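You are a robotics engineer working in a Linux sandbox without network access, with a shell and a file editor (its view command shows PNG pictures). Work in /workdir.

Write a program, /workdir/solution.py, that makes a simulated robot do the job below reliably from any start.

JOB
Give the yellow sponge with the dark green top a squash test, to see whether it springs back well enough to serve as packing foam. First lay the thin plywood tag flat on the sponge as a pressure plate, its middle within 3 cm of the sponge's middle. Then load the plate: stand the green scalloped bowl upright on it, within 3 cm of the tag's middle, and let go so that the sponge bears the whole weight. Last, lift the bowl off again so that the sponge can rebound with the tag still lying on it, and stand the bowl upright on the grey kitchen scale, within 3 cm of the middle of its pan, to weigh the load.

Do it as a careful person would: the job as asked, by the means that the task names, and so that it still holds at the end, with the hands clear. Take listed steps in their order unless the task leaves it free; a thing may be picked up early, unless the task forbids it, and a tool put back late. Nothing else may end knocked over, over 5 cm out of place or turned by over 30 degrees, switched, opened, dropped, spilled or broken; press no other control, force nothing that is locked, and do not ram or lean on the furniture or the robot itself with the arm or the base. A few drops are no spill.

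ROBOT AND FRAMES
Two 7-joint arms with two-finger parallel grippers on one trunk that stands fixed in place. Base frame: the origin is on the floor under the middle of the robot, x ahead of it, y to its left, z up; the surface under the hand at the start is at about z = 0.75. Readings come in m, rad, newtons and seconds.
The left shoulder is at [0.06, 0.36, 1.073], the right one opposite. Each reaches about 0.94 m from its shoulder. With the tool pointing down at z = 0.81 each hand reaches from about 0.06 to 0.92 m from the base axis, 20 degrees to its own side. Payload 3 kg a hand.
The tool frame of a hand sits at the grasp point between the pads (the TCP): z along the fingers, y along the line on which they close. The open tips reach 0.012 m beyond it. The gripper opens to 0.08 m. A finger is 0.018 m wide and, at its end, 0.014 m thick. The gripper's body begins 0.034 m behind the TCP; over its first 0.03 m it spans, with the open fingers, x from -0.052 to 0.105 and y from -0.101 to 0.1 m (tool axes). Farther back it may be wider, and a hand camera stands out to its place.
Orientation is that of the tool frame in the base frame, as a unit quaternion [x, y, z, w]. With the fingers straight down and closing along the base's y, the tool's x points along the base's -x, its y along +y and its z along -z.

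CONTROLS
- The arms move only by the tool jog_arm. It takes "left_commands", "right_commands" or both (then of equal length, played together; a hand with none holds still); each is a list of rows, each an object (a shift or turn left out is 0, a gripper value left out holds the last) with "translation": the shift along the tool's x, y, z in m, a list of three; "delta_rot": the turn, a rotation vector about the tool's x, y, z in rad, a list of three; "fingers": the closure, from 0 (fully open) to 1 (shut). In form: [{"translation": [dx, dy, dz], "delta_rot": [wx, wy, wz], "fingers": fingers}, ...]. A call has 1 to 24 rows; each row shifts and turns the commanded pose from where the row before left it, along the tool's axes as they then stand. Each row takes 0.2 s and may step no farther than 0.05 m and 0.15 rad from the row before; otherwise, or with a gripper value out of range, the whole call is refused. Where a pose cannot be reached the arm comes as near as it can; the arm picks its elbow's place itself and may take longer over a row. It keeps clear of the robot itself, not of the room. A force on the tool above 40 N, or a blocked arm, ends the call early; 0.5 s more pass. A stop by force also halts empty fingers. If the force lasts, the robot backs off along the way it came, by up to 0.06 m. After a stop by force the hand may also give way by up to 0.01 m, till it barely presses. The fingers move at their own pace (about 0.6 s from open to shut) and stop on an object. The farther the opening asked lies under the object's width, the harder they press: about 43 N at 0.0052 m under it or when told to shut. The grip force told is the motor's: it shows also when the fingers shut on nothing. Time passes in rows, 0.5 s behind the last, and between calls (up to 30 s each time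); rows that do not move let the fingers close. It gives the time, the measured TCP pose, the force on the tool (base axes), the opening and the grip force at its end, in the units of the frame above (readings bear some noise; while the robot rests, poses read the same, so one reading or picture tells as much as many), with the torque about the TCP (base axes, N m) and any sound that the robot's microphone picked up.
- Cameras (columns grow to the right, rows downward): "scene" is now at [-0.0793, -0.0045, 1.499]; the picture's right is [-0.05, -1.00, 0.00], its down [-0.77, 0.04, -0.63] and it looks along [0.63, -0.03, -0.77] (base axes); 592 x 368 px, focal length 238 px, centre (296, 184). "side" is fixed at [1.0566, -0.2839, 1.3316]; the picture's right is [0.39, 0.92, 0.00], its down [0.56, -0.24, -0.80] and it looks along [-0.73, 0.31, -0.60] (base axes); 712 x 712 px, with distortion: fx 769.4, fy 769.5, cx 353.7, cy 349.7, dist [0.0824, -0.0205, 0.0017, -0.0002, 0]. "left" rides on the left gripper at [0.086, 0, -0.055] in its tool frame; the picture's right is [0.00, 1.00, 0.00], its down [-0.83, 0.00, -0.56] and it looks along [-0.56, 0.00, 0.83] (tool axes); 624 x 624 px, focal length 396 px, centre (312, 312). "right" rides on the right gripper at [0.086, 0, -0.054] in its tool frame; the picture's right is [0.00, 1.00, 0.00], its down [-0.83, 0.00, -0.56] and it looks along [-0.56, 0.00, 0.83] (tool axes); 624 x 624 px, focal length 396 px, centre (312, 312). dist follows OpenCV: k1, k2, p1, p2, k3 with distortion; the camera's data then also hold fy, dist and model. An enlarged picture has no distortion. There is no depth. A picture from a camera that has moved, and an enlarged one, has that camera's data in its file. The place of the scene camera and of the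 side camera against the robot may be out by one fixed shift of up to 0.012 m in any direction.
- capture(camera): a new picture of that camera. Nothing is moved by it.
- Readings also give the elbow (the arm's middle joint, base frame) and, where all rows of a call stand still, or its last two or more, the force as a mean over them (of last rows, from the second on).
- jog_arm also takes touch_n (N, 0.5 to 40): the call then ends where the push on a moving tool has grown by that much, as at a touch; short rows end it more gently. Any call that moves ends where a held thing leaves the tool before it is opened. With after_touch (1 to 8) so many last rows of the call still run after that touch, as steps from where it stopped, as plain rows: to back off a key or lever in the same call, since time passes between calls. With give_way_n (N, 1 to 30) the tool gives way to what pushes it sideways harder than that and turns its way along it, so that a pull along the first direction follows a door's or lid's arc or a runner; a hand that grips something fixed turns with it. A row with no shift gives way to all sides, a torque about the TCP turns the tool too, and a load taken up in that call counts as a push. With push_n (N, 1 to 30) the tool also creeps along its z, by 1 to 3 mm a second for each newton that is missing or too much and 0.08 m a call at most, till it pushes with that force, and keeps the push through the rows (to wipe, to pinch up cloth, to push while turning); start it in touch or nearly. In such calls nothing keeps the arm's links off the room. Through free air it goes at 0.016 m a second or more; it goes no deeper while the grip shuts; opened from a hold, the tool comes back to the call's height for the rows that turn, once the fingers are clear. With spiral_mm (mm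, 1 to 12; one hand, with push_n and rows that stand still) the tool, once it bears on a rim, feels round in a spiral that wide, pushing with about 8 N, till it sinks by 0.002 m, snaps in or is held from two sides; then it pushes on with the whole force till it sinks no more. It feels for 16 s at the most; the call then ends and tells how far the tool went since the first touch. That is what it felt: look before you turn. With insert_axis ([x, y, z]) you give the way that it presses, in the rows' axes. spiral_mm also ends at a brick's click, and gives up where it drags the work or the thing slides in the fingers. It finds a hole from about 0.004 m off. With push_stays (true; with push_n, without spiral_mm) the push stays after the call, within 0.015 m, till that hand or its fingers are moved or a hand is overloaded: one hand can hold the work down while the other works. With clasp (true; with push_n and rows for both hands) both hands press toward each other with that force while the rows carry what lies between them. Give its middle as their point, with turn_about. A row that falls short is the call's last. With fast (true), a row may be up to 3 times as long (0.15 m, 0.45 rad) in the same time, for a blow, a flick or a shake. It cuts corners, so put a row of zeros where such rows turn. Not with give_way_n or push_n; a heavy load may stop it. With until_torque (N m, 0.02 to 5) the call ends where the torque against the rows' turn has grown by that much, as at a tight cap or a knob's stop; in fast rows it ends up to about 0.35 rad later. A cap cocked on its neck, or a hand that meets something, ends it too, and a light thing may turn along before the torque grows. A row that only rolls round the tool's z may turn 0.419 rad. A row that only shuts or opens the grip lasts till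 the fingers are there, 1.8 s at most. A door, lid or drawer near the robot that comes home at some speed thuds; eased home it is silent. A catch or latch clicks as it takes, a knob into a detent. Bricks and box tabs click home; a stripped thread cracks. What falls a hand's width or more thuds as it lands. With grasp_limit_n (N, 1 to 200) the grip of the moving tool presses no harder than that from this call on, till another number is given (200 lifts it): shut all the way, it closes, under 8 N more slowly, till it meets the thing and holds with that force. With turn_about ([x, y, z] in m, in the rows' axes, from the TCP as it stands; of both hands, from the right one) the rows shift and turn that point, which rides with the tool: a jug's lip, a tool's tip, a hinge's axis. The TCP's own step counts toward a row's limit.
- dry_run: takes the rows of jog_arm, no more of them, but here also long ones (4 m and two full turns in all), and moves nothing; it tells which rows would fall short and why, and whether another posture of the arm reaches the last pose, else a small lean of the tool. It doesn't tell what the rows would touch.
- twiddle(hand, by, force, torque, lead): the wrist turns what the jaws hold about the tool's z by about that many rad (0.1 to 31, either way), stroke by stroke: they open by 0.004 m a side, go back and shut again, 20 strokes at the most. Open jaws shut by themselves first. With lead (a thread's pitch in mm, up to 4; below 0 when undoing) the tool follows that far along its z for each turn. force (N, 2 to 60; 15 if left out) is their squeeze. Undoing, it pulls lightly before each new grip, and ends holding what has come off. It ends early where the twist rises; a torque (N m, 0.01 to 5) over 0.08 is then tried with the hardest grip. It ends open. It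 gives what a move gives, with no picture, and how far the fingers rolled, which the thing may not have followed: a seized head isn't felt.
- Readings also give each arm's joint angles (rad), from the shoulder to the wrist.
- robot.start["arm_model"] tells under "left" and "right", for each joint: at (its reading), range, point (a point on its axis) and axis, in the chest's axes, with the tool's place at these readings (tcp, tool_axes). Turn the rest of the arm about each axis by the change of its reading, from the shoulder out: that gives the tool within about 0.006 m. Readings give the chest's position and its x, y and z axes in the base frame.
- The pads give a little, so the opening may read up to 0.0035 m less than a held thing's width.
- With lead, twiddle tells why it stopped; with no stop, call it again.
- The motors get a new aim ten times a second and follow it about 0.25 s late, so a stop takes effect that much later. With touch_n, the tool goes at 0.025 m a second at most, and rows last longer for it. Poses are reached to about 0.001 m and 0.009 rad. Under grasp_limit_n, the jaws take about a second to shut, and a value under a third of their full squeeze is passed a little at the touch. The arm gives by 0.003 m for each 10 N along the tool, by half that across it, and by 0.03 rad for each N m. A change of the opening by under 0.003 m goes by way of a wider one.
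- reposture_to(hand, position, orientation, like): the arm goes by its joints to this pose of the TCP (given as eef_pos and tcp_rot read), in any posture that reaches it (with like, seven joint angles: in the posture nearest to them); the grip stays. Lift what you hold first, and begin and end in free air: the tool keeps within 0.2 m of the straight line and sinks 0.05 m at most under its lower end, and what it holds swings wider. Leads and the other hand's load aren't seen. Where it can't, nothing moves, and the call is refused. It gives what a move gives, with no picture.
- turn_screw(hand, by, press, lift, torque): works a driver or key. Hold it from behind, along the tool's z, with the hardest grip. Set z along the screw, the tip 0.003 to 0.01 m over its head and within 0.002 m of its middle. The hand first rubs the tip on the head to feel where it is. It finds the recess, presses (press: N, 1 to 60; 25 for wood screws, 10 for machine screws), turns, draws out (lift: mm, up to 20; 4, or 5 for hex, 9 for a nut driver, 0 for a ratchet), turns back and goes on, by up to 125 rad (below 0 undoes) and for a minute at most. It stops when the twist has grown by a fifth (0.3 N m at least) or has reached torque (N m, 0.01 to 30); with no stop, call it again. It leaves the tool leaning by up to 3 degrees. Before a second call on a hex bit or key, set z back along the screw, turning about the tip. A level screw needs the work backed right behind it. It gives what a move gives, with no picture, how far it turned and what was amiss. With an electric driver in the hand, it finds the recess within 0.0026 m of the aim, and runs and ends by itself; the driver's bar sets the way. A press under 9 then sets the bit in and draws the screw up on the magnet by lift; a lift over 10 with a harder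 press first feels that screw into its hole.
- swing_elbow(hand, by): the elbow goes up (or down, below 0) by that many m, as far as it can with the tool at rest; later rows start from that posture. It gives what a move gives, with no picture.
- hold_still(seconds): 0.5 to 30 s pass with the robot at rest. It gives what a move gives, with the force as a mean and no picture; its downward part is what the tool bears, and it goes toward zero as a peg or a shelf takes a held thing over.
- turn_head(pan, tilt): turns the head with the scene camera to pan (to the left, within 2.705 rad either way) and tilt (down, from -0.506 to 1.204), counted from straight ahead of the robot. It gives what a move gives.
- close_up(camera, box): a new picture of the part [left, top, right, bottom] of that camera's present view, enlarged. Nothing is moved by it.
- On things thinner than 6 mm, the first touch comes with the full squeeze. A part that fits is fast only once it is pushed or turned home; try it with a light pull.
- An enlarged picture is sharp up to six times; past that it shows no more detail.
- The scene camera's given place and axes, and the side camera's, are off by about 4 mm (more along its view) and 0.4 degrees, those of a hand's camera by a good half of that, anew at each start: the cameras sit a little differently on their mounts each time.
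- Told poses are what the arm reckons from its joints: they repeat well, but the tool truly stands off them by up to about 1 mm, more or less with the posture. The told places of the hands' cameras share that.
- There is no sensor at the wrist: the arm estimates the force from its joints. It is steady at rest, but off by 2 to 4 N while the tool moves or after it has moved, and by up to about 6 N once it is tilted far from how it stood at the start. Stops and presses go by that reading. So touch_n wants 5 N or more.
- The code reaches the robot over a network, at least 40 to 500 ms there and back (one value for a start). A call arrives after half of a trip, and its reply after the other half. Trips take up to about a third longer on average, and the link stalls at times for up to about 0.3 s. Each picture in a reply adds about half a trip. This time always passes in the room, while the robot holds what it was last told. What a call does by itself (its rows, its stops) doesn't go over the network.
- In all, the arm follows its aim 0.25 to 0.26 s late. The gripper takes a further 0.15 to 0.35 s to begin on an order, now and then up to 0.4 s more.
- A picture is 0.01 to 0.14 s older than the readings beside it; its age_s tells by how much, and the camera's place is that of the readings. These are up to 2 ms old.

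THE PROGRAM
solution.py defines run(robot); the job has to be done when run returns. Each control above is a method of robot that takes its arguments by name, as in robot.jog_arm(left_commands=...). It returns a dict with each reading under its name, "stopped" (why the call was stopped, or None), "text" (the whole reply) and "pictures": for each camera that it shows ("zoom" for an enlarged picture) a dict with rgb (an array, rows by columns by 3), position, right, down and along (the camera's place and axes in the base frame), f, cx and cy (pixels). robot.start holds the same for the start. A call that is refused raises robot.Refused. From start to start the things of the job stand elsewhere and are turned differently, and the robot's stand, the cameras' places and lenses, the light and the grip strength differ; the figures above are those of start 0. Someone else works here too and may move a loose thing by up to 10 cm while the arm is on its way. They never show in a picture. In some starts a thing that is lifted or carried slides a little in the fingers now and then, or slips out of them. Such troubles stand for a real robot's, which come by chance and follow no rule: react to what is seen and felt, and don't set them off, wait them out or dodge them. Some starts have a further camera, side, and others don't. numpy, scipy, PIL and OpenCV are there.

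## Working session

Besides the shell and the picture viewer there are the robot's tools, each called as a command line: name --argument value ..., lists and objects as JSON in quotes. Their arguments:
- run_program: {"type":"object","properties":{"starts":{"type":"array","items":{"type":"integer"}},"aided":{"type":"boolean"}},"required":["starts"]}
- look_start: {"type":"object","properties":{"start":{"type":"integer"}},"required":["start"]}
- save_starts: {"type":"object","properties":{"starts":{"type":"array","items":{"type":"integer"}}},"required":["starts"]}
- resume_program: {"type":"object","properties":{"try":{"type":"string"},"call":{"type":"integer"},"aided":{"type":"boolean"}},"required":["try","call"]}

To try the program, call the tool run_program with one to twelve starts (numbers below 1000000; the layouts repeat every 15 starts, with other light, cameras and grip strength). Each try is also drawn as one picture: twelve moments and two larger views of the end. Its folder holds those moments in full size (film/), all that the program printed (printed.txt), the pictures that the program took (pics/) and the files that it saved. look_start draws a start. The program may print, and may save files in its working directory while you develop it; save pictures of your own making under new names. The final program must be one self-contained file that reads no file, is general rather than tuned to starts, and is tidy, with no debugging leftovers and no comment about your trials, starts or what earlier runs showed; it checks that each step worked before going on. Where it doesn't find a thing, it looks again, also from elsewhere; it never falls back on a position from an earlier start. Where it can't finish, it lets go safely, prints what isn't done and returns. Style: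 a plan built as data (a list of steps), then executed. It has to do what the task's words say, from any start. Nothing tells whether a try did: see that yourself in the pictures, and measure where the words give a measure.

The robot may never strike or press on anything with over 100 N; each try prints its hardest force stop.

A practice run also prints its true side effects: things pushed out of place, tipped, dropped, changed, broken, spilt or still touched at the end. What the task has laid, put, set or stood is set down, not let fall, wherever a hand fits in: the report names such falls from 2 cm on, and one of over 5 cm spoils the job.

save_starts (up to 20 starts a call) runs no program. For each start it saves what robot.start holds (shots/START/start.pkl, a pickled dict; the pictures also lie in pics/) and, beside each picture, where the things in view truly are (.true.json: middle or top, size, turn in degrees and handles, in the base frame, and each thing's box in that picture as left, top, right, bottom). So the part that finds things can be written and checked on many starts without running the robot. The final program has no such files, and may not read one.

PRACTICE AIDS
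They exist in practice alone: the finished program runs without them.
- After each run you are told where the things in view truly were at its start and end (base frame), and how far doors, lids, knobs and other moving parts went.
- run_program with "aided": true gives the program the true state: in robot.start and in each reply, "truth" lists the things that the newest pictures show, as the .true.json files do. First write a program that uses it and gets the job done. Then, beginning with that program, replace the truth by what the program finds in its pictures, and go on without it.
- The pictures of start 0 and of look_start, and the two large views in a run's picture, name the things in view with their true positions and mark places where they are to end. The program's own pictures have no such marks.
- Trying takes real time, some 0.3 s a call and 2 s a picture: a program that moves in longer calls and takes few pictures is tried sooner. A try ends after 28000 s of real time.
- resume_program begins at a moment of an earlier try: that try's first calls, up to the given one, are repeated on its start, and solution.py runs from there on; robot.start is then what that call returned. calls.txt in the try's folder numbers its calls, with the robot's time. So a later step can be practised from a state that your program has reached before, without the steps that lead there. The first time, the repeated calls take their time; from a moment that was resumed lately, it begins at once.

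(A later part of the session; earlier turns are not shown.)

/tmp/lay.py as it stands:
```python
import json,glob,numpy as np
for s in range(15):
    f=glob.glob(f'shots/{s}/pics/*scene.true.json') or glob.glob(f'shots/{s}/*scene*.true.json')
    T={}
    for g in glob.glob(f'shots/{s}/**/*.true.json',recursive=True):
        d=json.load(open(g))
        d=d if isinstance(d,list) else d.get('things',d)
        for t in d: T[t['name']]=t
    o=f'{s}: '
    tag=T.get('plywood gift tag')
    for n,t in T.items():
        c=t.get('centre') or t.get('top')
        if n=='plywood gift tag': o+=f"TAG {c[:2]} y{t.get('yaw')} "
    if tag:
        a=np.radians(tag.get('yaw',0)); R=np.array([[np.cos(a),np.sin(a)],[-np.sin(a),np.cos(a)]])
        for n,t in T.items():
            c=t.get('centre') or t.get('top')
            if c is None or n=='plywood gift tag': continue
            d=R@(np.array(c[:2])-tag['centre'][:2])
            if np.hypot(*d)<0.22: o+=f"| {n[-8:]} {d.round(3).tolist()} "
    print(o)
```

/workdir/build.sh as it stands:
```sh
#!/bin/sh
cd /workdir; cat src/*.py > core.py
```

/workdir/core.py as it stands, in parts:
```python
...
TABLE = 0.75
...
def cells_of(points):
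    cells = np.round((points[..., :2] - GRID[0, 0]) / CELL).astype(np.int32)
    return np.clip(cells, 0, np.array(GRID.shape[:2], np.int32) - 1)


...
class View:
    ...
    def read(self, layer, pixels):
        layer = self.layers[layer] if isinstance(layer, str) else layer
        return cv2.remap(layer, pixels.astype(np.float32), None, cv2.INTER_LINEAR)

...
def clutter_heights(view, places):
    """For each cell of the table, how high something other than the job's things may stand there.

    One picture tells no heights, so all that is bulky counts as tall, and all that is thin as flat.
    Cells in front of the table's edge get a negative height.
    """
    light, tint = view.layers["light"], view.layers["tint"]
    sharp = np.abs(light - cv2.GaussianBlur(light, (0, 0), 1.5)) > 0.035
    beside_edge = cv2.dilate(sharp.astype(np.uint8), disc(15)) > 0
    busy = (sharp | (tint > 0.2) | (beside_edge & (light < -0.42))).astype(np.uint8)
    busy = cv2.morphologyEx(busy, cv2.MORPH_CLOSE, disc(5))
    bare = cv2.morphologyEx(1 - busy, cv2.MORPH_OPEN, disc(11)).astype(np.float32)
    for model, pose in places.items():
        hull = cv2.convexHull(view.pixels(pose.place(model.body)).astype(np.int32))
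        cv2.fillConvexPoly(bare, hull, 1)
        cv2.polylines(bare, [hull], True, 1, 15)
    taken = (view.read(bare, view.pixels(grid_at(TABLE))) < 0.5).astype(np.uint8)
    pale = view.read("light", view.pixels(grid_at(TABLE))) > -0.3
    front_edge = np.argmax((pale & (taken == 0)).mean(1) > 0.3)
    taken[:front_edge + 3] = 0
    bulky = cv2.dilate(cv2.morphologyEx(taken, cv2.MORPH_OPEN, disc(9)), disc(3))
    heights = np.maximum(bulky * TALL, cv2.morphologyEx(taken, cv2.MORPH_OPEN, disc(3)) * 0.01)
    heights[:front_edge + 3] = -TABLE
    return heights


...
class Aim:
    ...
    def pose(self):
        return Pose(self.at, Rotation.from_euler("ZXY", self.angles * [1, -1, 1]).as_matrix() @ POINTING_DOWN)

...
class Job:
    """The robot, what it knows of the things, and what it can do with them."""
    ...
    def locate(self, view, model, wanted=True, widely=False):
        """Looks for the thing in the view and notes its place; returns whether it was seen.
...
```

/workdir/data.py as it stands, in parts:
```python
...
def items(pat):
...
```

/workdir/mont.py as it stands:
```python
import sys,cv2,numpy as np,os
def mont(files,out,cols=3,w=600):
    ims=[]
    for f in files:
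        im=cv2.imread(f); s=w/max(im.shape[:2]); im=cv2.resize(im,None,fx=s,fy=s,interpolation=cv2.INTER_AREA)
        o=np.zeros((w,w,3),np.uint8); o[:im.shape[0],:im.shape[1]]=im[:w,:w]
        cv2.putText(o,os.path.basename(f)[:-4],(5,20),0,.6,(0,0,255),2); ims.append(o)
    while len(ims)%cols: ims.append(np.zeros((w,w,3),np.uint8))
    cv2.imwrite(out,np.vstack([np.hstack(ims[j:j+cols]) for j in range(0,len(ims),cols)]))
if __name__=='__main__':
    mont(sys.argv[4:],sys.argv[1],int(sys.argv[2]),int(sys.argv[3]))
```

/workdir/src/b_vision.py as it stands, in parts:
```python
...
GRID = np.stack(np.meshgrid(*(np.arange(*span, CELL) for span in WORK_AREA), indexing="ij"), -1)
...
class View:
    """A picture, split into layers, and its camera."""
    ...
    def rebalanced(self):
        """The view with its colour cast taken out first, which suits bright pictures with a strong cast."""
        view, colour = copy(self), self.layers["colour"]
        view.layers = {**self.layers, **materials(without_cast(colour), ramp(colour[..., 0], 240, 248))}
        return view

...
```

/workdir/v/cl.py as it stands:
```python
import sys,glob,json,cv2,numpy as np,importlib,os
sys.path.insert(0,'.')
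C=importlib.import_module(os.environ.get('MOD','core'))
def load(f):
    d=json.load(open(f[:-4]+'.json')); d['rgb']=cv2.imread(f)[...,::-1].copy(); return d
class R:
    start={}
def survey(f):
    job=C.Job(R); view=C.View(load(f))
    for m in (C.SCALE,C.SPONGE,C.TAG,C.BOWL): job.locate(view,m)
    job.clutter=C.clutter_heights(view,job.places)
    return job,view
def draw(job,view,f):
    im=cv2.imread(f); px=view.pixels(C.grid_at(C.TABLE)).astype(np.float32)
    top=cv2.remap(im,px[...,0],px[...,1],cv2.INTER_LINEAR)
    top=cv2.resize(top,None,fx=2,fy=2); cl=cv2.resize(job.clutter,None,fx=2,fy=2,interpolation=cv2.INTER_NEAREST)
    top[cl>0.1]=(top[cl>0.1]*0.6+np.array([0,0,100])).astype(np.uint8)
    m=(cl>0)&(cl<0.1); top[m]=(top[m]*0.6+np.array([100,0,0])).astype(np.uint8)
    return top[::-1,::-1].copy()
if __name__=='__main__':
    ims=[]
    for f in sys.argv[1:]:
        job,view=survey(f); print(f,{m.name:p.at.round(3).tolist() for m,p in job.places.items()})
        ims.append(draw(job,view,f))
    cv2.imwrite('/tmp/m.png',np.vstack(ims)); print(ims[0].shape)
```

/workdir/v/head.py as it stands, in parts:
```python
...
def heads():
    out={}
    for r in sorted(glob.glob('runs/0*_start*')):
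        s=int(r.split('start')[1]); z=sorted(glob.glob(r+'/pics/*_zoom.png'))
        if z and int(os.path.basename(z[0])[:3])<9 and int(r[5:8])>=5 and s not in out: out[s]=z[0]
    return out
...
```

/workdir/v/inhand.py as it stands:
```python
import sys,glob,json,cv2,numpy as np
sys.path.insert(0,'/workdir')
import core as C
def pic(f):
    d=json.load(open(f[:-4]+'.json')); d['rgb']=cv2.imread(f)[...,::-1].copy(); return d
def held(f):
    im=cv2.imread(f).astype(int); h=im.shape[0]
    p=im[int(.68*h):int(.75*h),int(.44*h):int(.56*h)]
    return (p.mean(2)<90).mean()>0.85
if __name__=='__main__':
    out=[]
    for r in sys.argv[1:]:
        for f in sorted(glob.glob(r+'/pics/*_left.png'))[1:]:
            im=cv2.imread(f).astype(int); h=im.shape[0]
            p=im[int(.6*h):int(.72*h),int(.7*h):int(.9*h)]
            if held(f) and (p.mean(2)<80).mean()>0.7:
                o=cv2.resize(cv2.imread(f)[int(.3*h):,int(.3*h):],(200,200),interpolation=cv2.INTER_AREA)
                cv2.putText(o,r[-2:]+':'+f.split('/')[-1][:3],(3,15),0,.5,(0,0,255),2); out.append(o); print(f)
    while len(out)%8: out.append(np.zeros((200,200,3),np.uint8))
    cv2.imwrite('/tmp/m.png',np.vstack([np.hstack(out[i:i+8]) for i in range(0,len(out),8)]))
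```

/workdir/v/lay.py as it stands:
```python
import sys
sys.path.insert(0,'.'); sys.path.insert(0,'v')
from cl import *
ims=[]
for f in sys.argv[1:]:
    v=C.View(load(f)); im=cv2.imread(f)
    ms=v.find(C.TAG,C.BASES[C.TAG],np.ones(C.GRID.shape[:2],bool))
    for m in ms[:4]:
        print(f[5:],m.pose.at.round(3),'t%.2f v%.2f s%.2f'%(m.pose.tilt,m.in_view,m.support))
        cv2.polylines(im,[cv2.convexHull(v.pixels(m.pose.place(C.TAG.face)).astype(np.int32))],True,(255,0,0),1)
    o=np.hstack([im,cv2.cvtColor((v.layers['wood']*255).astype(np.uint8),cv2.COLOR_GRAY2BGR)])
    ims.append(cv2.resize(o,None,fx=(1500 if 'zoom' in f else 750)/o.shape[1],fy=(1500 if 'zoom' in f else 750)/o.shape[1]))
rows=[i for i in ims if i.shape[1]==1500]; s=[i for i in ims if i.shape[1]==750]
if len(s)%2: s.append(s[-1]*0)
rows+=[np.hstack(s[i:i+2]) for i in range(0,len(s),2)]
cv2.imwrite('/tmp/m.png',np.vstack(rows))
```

```bash
cd /workdir && cat > v/cldiff.py <<'E'
import sys
sys.path.insert(0,'.'); sys.path.insert(0,'v')
from head import *
def one(a):
    s,f=a; job=C.Job(R); v=C.View(load(f))
    for m in (C.SCALE,C.SPONGE,C.TAG,C.BOWL): job.locate(v,m)
    A=C.clutter_heights(v,job.places); B=C.clutter_heights(v.rebalanced(),job.places)
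    work=(C.GRID[...,0]>.27)&(C.GRID[...,0]<.75)&(np.abs(C.GRID[...,1])<.4)
    return s,int(((A>.1)&(B<=.1)&work).sum()),int(((A<=.1)&(B>.1)&work).sum()),int((A<0).any(1).sum()),int((B<0).any(1).sum())
if __name__=='__main__':
    H=heads()
    with Pool(2) as p: r=p.map(one,list(H.items()))
    r.sort(key=lambda x:-x[1]-x[2]); print(r[:10]); print([x for x in r if abs(x[3]-x[4])>1])
    ims=[]
    for s,*_ in r[:6]:
        f=H[s]; job=C.Job(R); v=C.View(load(f))
        for m in (C.SCALE,C.SPONGE,C.TAG,C.BOWL): job.locate(v,m)
        for w in (v,v.rebalanced()):
            job.clutter=C.clutter_heights(w,job.places); ims.append(cv2.resize(draw(job,v,f),None,fx=.8,fy=.8))
    cv2.imwrite('/tmp/m.png',np.vstack([np.hstack(ims[i:i+4]) for i in range(0,12,4)]))
E
python v/cldiff.py; python v/handeval.py
```

```text
[(35, 95, 1252, 41, 27), (12506, 65, 661, 38, 38), (10676, 15, 664, 38, 38), (30, 1, 214, 39, 39), (12201, 3, 179, 16, 27), (10981, 177, 2, 24, 24), (11774, 22, 95, 37, 37), (10737, 66, 44, 38, 38), (32, 61, 4, 39, 39), (12445, 65, 0, 52, 52)]
[(35, 95, 1252, 41, 27), (12201, 3, 179, 16, 27)]
tag 358 lost 0 unclear 1 mean support 0.9965 moved>4mm 0
sponge 185 lost 0 unclear 0 mean support 0.9627 moved>4mm 0
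bowl 168 lost 0 unclear 9 mean support 0.9368 moved>4mm 8
scale 176 lost 3 unclear 15 mean support 0.9400 moved>4mm 1
```

View /tmp/m.png

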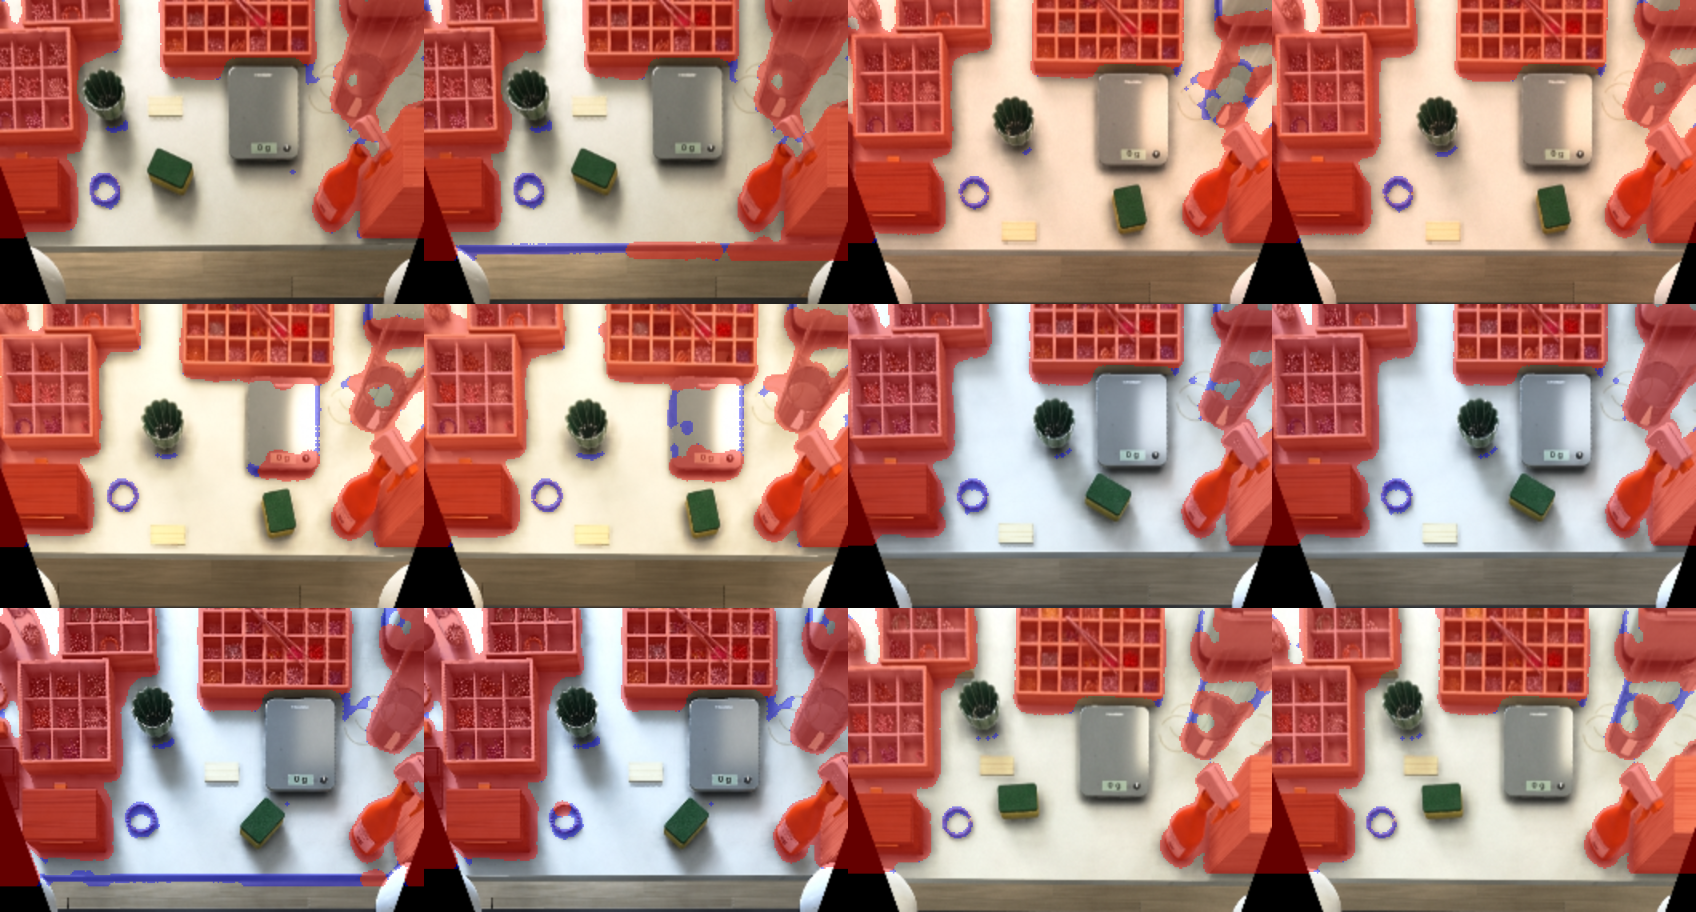

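```bash
cd /workdir && python - <<'E'
def sub(path, old, new):
    s=open(path).read(); assert s.count(old)==1,(path,old,s.count(old)); open(path,'w').write(s.replace(old,new))
sub('src/c_room.py','''    front_edge = np.argmax((pale & (taken == 0)).mean(1) > 0.3)
    taken[:front_edge + 3] = 0
''','''    nearest = min(cells_of(pose.at)[0] for pose in places.values())
    front_edge = max(np.flatnonzero((pale & (taken == 0))[:nearest].mean(1) < 0.2), default=0) + 4
    taken[:front_edge] = 0
''')
sub('src/c_room.py','heights[:front_edge + 3] = -TABLE','heights[:front_edge] = -TABLE')
E
./build.sh; cat > /tmp/fe.py <<'E'
import sys
sys.path.insert(0,'/tmp'); sys.path.insert(0,'.'); sys.path.insert(0,'v')
from head import *
import old8 as O
def one(a):
    s,f=a; job=C.Job(R); v=C.View(load(f))
    for m in (C.SCALE,C.SPONGE,C.TAG,C.BOWL): job.locate(v,m)
    A=O.clutter_heights(v,job.places); B=C.clutter_heights(v.rebalanced(),job.places)
    return s%15,s,int((A<0).any(1).sum()),int((B<0).any(1).sum())
with Pool(2) as p: r=sorted(p.map(one,list(heads().items())))
for l in range(15): print(l,[x[2:] for x in r if x[0]==l])
E
python /tmp/fe.py; awk 'length>115' core.py; grep -n "failed_grips" core.py | wc -l; sed -n 60,100p runs/055_start12445/calls.txt | cut -c1-110
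```

```text
0 [(36, 36), (39, 39), (41, 41), (36, 36), (38, 37), (38, 38), (38, 38), (38, 38)]
1 [(27, 27), (23, 23), (26, 26), (27, 27), (24, 24), (25, 25), (25, 25)]
2 [(37, 37), (39, 38), (39, 39), (37, 37), (36, 36), (39, 38), (37, 37)]
3 [(38, 38), (39, 39), (38, 38), (39, 39), (37, 37), (39, 39)]
4 [(23, 23), (25, 23), (25, 25), (26, 26), (25, 25), (25, 25)]
5 [(38, 38), (38, 38), (41, 41), (36, 36), (38, 37), (38, 37), (38, 38)]
6 [(23, 23), (24, 24), (26, 26), (23, 23), (27, 27), (26, 26), (25, 25), (16, 27)]
7 [(39, 39), (38, 38), (36, 36), (41, 41), (39, 39), (39, 39), (42, 41), (39, 39)]
8 [(24, 24), (24, 24), (25, 25), (25, 25), (24, 24), (24, 24), (24, 24)]
9 [(37, 37), (39, 39), (40, 40), (39, 39), (37, 37), (40, 40)]
10 [(51, 51), (48, 48), (49, 49), (52, 52), (51, 51), (51, 51), (52, 52)]
11 [(36, 36), (38, 37), (39, 39), (37, 37), (38, 37), (38, 38), (38, 38)]
12 [(38, 38), (41, 40), (36, 36), (38, 38), (37, 37), (39, 38)]
13 [(51, 51), (50, 49), (50, 50), (50, 49), (51, 50), (51, 51)]
14 [(38, 38), (37, 36), (39, 38), (36, 36), (37, 37), (37, 37), (36, 36)]
9
60 82.0 s dry_run
61 82.2 s dry_run
62 82.4 s dry_run
63 82.6 s dry_run
64 82.8 s dry_run
65 83.0 s dry_run
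66 83.1 s dry_run
67 83.3 s dry_run
68 83.5 s dry_run
69 83.8 s dry_run
70 84.0 s dry_run
71 84.2 s dry_run
72 84.3 s dry_run
73 84.5 s dry_run
74 84.7 s dry_run
75 84.9 s dry_run
76 89.2 s jog_arm
77 90.3 s turn_head
78 90.5 s capture
79 90.8 s close_up
80 91.3 s dry_run
81 91.5 s dry_run
82 91.6 s dry_run
83 91.8 s dry_run
84 92.0 s dry_run
85 92.2 s dry_run
86 92.3 s dry_run
87 92.5 s dry_run
88 92.8 s dry_run
89 97.4 s jog_arm
90 97.6 s capture
91 98.0 s dry_run
92 99.7 s jog_arm
93 99.9 s capture
94 101.1 s jog_arm
95 103.6 s jog_arm
96 105.1 s jog_arm
97 106.0 s jog_arm
98 108.2 s jog_arm
99 108.4 s capture
100 109.7 s jog_arm
```

```bash
cd /workdir && ls runs/055_start12445/pics | grep png | tr '\n' ' '; sed -n 44,60p runs/055_start12445/calls.txt | cut -c1-140; python mont.py /tmp/m.png 4 450 $(ls runs/055_start12445/pics/*.png | grep -v scene | sed -n '10,17p')
```

```text
000_left.png 000_right.png 000_scene.png 000_side.png 005_scene.png 006_zoom.png 010_left.png 013_left.png 023_left.png 030_left.png 033_left.png 037_left.png 044_left.png 052_left.png 055_left.png 058_left.png 061_left.png 072_left.png 093_scene.png 094_zoom.png 106_right.png 109_right.png 116_right.png 124_right.png 127_right.png 130_right.png 138_right.png 145_right.png 147_right.png 44 64.6 s capture
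45 65.2 s dry_run
46 66.6 s jog_arm
47 66.8 s capture
48 67.4 s dry_run
49 68.7 s jog_arm
50 68.8 s capture
51 70.1 s jog_arm
52 72.2 s jog_arm
53 73.5 s jog_arm
54 74.4 s jog_arm
55 76.9 s jog_arm
56 78.8 s jog_arm
57 79.0 s dry_run
58 80.4 s jog_arm
59 80.6 s capture
60 82.0 s dry_run
```

View /tmp/m.png

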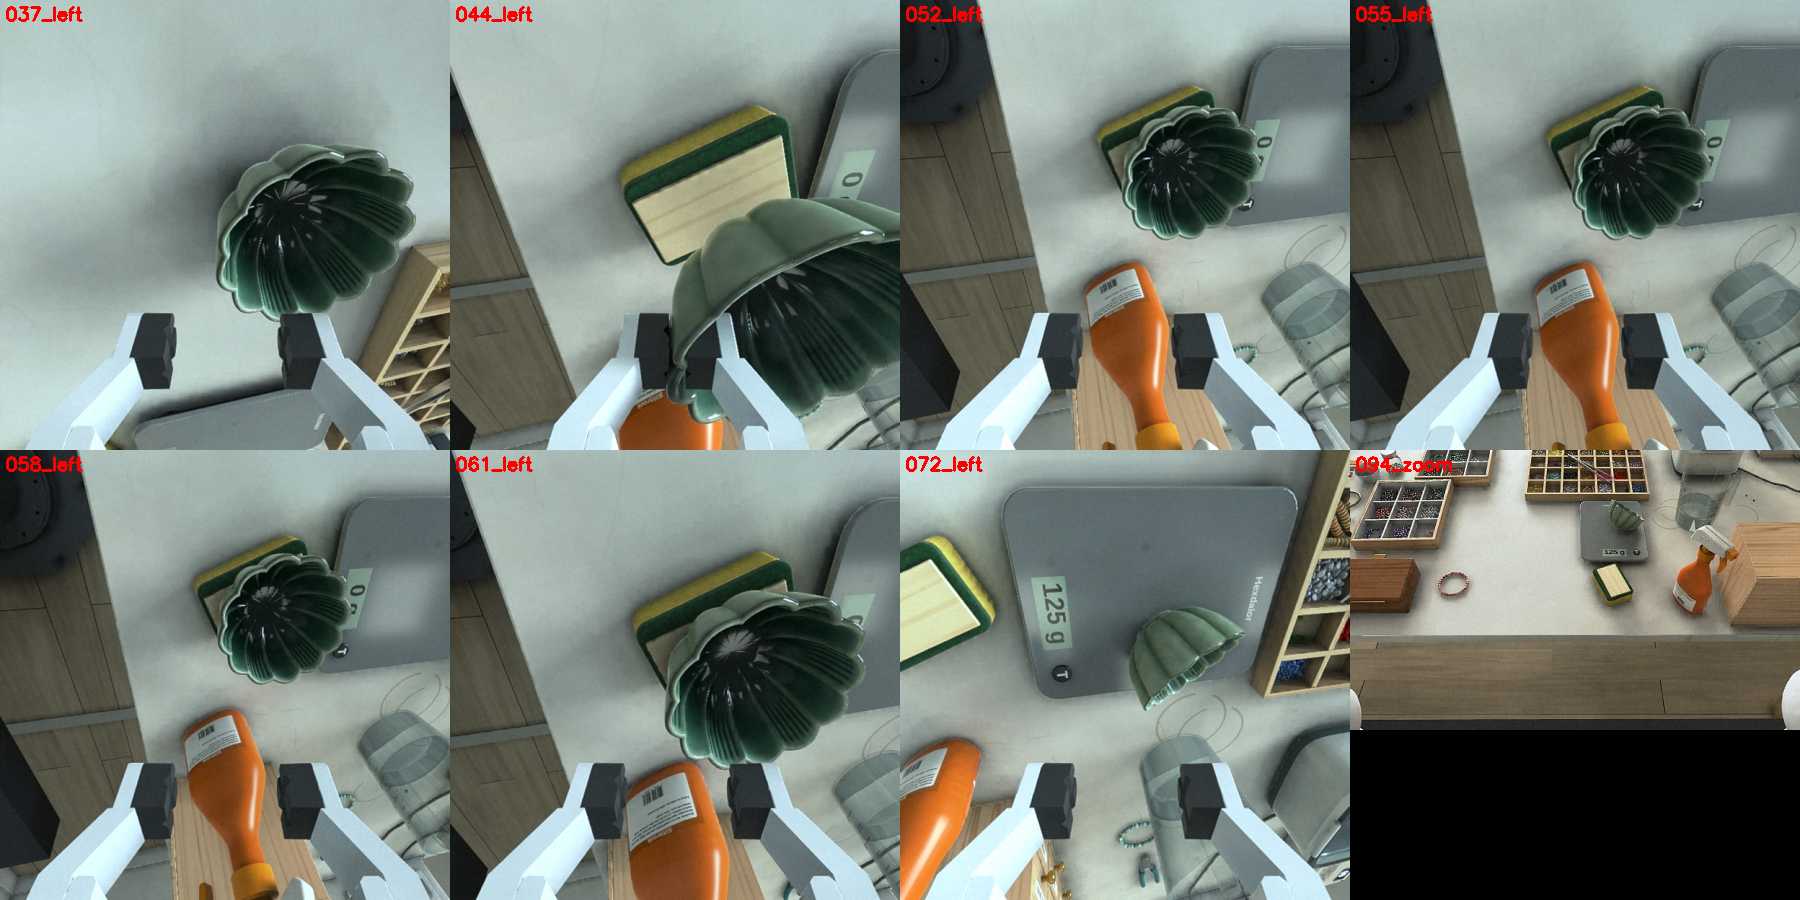

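```bash
cd /workdir && ./build.sh && cp core.py solution.py && cp core.py solution_v9.py.txt && rm -rf src_v9 && cp -r src src_v9 && python -m pyflakes solution.py 2>&1 | head; python v/reg_bowl.py 2>&1 | tail -5
```

```text
python3.13: No module named pyflakes
Traceback (most recent call last):
  File "/workdir/v/reg_bowl.py", line 6, in <module>
    mods=[importlib.import_module(m) for m in sys.argv[1].split(',')]
                                              ~~~~~~~~^^^
IndexError: list index out of range
```

run_program --starts '[12506,12811]'

```text
start 12506: the program ran to its end; ended at 156 s after 115 calls; force stops 0; side effects: none; picture: runs/058_start12506/film.png
truly, at the start (base frame, m): plywood gift tag middle [0.336, 0.13, 0.751], turned 90.0 degrees; sponge middle [0.381, -0.14, 0.766]; green scalloped bowl middle [0.573, 0.135, 0.775], turned -78.0 degrees; kitchen scale pan top [0.618, -0.15, 0.768], turned -90.0 degrees; pink bead strand middle [0.573, 0.332, 0.759]; rose pearl strand middle [0.814, 0.247, 0.759]; measuring jug middle [0.65, -0.39, 0.822], turned -70.0 degrees; heart print bead middle [0.819, 0.071, 0.756], turned 100.0 degrees; amber bead strand middle [0.834, 0.312, 0.76]; ash gem box middle [0.661, 0.41, 0.769], turned 91.0 degrees; heart print bead middle [0.815, 0.063, 0.756], turned 150.0 degrees; gold heart bead middle [0.755, 0.012, 0.756], turned -100.0 degrees; heart print bead middle [0.826, 0.07, 0.756], turned 140.0 degrees; heart print bead middle [0.823, 0.064, 0.756], turned 110.0 degrees; heart print bead middle [0.831, 0.075, 0.756], turned -80.0 degrees; glue remover spray trigger middle [0.344, -0.33, 0.93], turned to -0.0 degrees (shut 0.0, open 20.0)
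truly, at the end (base frame, m): plywood gift tag middle [0.383, -0.138, 0.784], turned 57.0 degrees; sponge middle [0.39, -0.141, 0.766]; green scalloped bowl middle [0.618, -0.151, 0.793], turned -135.0 degrees; kitchen scale pan top [0.618, -0.15, 0.768], turned -90.0 degrees; toggles drawer middle [0.389, -0.449, 0.884], slid to 0.0 (shut 0.0, open 0.11); glue remover spray trigger middle [0.344, -0.33, 0.93], turned to -0.0 degrees (shut 0.0, open 20.0); steel hoops drawer middle [0.389, -0.556, 0.884], slid to 0.0 (shut 0.0, open 0.11); wood beads drawer middle [0.389, -0.449, 0.828], slid to 0.0 (shut 0.0, open 0.11); glue remover spray middle [0.37, -0.315, 0.862], turned 30.0 degrees; jewellery box lid middle [0.405, 0.41, 0.806], turned to -0.0 degrees (shut 0.0, open 100.0); star charms drawer middle [0.389, -0.664, 0.884], slid to 0.0 (shut 0.0, open 0.11); findings chest middle [0.385, -0.61, 0.837], turned 90.0 degrees; repairs drawer middle [0.389, -0.449, 0.772], slid to 0.0 (shut 0.0, open 0.11); measuring jug middle [0.65, -0.39, 0.822], turned -70.0 degrees; walnut jewellery box middle [0.405, 0.41, 0.775], turned 90.0 degrees; blue bead strand middle [0.581, 0.477, 0.76]
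truly, parts that move: glue remover spray trigger turns from 0 (shut) to 20 (open) degrees: -0 at the start, -0 to -0 on the way, -0 at the end; jewellery box lid turns from 0 (shut) to 100 (open) degrees: -0 at the start, -0 to -0 on the way, -0 at the end; kitchen scale tare button slides from 0 (shut) to 2 (open) mm: -0 at the start, -0 to -0 on the way, -0 at the end; wood beads drawer slides from 0 (shut) to 110 (open) mm: 0 at the start, 0 to 0 on the way, 0 at the end; repairs drawer slides from 0 (shut) to 110 (open) mm: 0 at the start, 0 to 0 on the way, 0 at the end; brass wire drawer slides from 0 (shut) to 110 (open) mm: 0 at the start, 0 to 0 on the way, 0 at the end; tags drawer slides from 0 (shut) to 110 (open) mm: 0 at the start, 0 to 0 on the way, 0 at the end; toggles drawer slides from 0 (shut) to 110 (open) mm: 0 at the start, 0 to 0 on the way, 0 at the end
done: find the four things
setback: the tag wasn't where it had been
setback: the fingers didn't get hold of the tag
done: lay the tag on the sponge
setback: the bowl slipped out of the fingers
setback: stopped in row 1 (left hand): the held thing left the tool; the commanded pose is now the measured one
done: stand the bowl on the tag
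done: let the sponge bear the bowl
done: stand the bowl on the scale
done: see that the tag still lies on the sponge
done: take the hands clear

start 12811: the program ran to its end; ended at 117 s after 89 calls; force stops 0; side effects: none; picture: runs/058_start12811/film.png
truly, at the start (base frame, m): plywood gift tag middle [0.525, 0.193, 0.751], turned 90.0 degrees; sponge middle [0.425, 0.135, 0.766]; green scalloped bowl middle [0.639, 0.225, 0.775], turned -177.0 degrees; kitchen scale pan top [0.568, -0.1, 0.768], turned -90.0 degrees; pink bead strand middle [0.523, 0.382, 0.759]; kitchen scale middle [0.55, -0.1, 0.759], turned -90.0 degrees; kitchen scale tare button middle [0.464, -0.155, 0.769], slid to -0.0 (shut 0.0, open 0.002); ash gem box middle [0.611, 0.46, 0.769], turned 91.0 degrees; jewellery box lid middle [0.355, 0.46, 0.806], turned to -0.0 degrees (shut 0.0, open 100.0); green bead strand middle [0.696, -0.132, 0.758]; blue bead strand middle [0.531, 0.527, 0.76]; green bead strand middle [0.707, -0.149, 0.756]; peach bead strand middle [0.706, -0.052, 0.759]; measuring jug middle [0.6, -0.34, 0.822], turned -70.0 degrees; peach bead strand middle [0.708, -0.041, 0.757]; peach bead strand middle [0.713, -0.035, 0.757]
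truly, at the end (base frame, m): plywood gift tag middle [0.425, 0.138, 0.784], turned 95.0 degrees; sponge middle [0.424, 0.135, 0.766]; green scalloped bowl middle [0.569, -0.099, 0.793], turned -175.0 degrees; kitchen scale pan top [0.568, -0.1, 0.768], turned -90.0 degrees; toggles drawer middle [0.339, -0.399, 0.884], slid to 0.0 (shut 0.0, open 0.11); steel hoops drawer middle [0.339, -0.506, 0.884], slid to 0.0 (shut 0.0, open 0.11); glue remover spray trigger middle [0.294, -0.28, 0.93], turned to -0.0 degrees (shut 0.0, open 20.0); star charms drawer middle [0.339, -0.614, 0.884], slid to 0.0 (shut 0.0, open 0.11); wood beads drawer middle [0.339, -0.399, 0.828], slid to 0.0 (shut 0.0, open 0.11); brass wire drawer middle [0.339, -0.506, 0.828], slid to 0.0 (shut 0.0, open 0.11); jewellery box lid middle [0.355, 0.46, 0.806], turned to -0.0 degrees (shut 0.0, open 100.0); findings chest middle [0.335, -0.56, 0.837], turned 90.0 degrees; measuring jug middle [0.6, -0.34, 0.822], turned -70.0 degrees; waxed cord drawer middle [0.339, -0.614, 0.828], slid to 0.0 (shut 0.0, open 0.11); glue remover spray middle [0.32, -0.265, 0.862], turned 30.0 degrees; repairs drawer middle [0.339, -0.399, 0.772], slid to 0.0 (shut 0.0, open 0.11)
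truly, parts that move: kitchen scale tare button slides from 0 (shut) to 2 (open) mm: -0 at the start, -0 to -0 on the way, -0 at the end; jewellery box lid turns from 0 (shut) to 100 (open) degrees: -0 at the start, -0 to -0 on the way, -0 at the end; glue remover spray trigger turns from 0 (shut) to 20 (open) degrees: -0 at the start, -0 to -0 on the way, -0 at the end; repairs drawer slides from 0 (shut) to 110 (open) mm: 0 at the start, 0 to 0 on the way, 0 at the end; toggles drawer slides from 0 (shut) to 110 (open) mm: 0 at the start, 0 to 0 on the way, 0 at the end; steel hoops drawer slides from 0 (shut) to 110 (open) mm: 0 at the start, 0 to 0 on the way, 0 at the end; star charms drawer slides from 0 (shut) to 110 (open) mm: 0 at the start, 0 to 0 on the way, 0 at the end; wood beads drawer slides from 0 (shut) to 110 (open) mm: 0 at the start, 0 to 0 on the way, 0 at the end
done: find the four things
setback: the tag slipped out of the fingers
done: lay the tag on the sponge
done: stand the bowl on the tag
done: let the sponge bear the bowl
done: stand the bowl on the scale
done: see that the tag still lies on the sponge
done: take the hands clear
```

```bash
cd /workdir && ls runs/058_start12506/pics | grep png | tr '\n' ' '; python mont.py /tmp/m.png 5 370 $(ls runs/058_start12506/pics/*.png | grep -v -e scene -e 000_ | sed -n '1,15p'); python v/mid.py runs/058_start*
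```

```text
000_left.png 000_right.png 000_scene.png 000_side.png 005_scene.png 006_zoom.png 010_left.png 012_left.png 017_left.png 021_left.png 023_left.png 027_scene.png 028_zoom.png 032_left.png 035_left.png 047_left.png 051_left.png 054_left.png 064_left.png 070_left.png 074_left.png 077_left.png 087_left.png 090_left.png 093_left.png 101_left.png 110_left.png 112_left.png 115_left.png 119_left.png 126_left.png 133_left.png 135_left.png 058_start12506 bowl-tag 4.7 mm z 0.784 tilt 0 | 058_start12811 bowl-tag 2.1 mm z 0.775 tilt 4 | 
```

View /tmp/m.png

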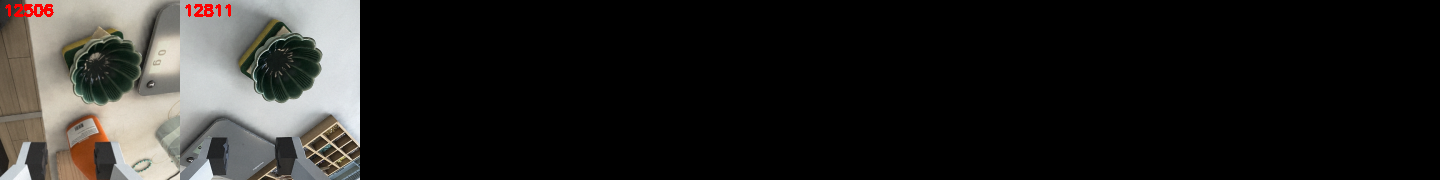

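```bash
cd /workdir && python v/lay.py $(ls runs/058_start12506/pics/*_left.png | grep -v 000_ | sed -n '1,10p')
```

```text
058_start12506/pics/010_left.png [ 0.914 -0.232  0.745] t0.43 v1.00 s0.86
058_start12506/pics/012_left.png [ 0.785 -0.232  0.75 ] t0.44 v0.89 s0.87
058_start12506/pics/012_left.png [ 0.859 -0.232  0.786] t0.03 v0.35 s0.79
058_start12506/pics/023_left.png [ 0.42  -0.423  0.75 ] t0.02 v0.24 s0.74
058_start12506/pics/032_left.png [0.334 0.128 0.747] t0.01 v1.00 s1.00
058_start12506/pics/032_left.png [0.334 0.128 0.747] t0.01 v1.00 s1.00
058_start12506/pics/032_left.png [0.334 0.128 0.747] t0.01 v1.00 s1.00
058_start12506/pics/035_left.png [0.335 0.128 0.748] t0.00 v1.00 s1.00
058_start12506/pics/035_left.png [0.335 0.128 0.748] t0.01 v1.00 s1.00
058_start12506/pics/035_left.png [0.335 0.129 0.748] t0.04 v1.00 s1.00
058_start12506/pics/047_left.png [0.345 0.052 0.747] t0.01 v1.00 s1.00
058_start12506/pics/047_left.png [0.345 0.052 0.747] t0.01 v1.00 s1.00
058_start12506/pics/047_left.png [0.345 0.053 0.748] t0.02 v1.00 s1.00
058_start12506/pics/051_left.png [0.345 0.054 0.748] t0.01 v1.00 s1.00
058_start12506/pics/051_left.png [0.345 0.054 0.748] t0.01 v1.00 s1.00
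058_start12506/pics/051_left.png [0.345 0.054 0.748] t0.02 v1.00 s1.00
058_start12506/pics/054_left.png [0.345 0.054 0.748] t0.00 v1.00 s1.00
058_start12506/pics/054_left.png [0.345 0.054 0.748] t0.00 v1.00 s1.00
058_start12506/pics/054_left.png [0.345 0.054 0.748] t0.01 v1.00 s1.00
```

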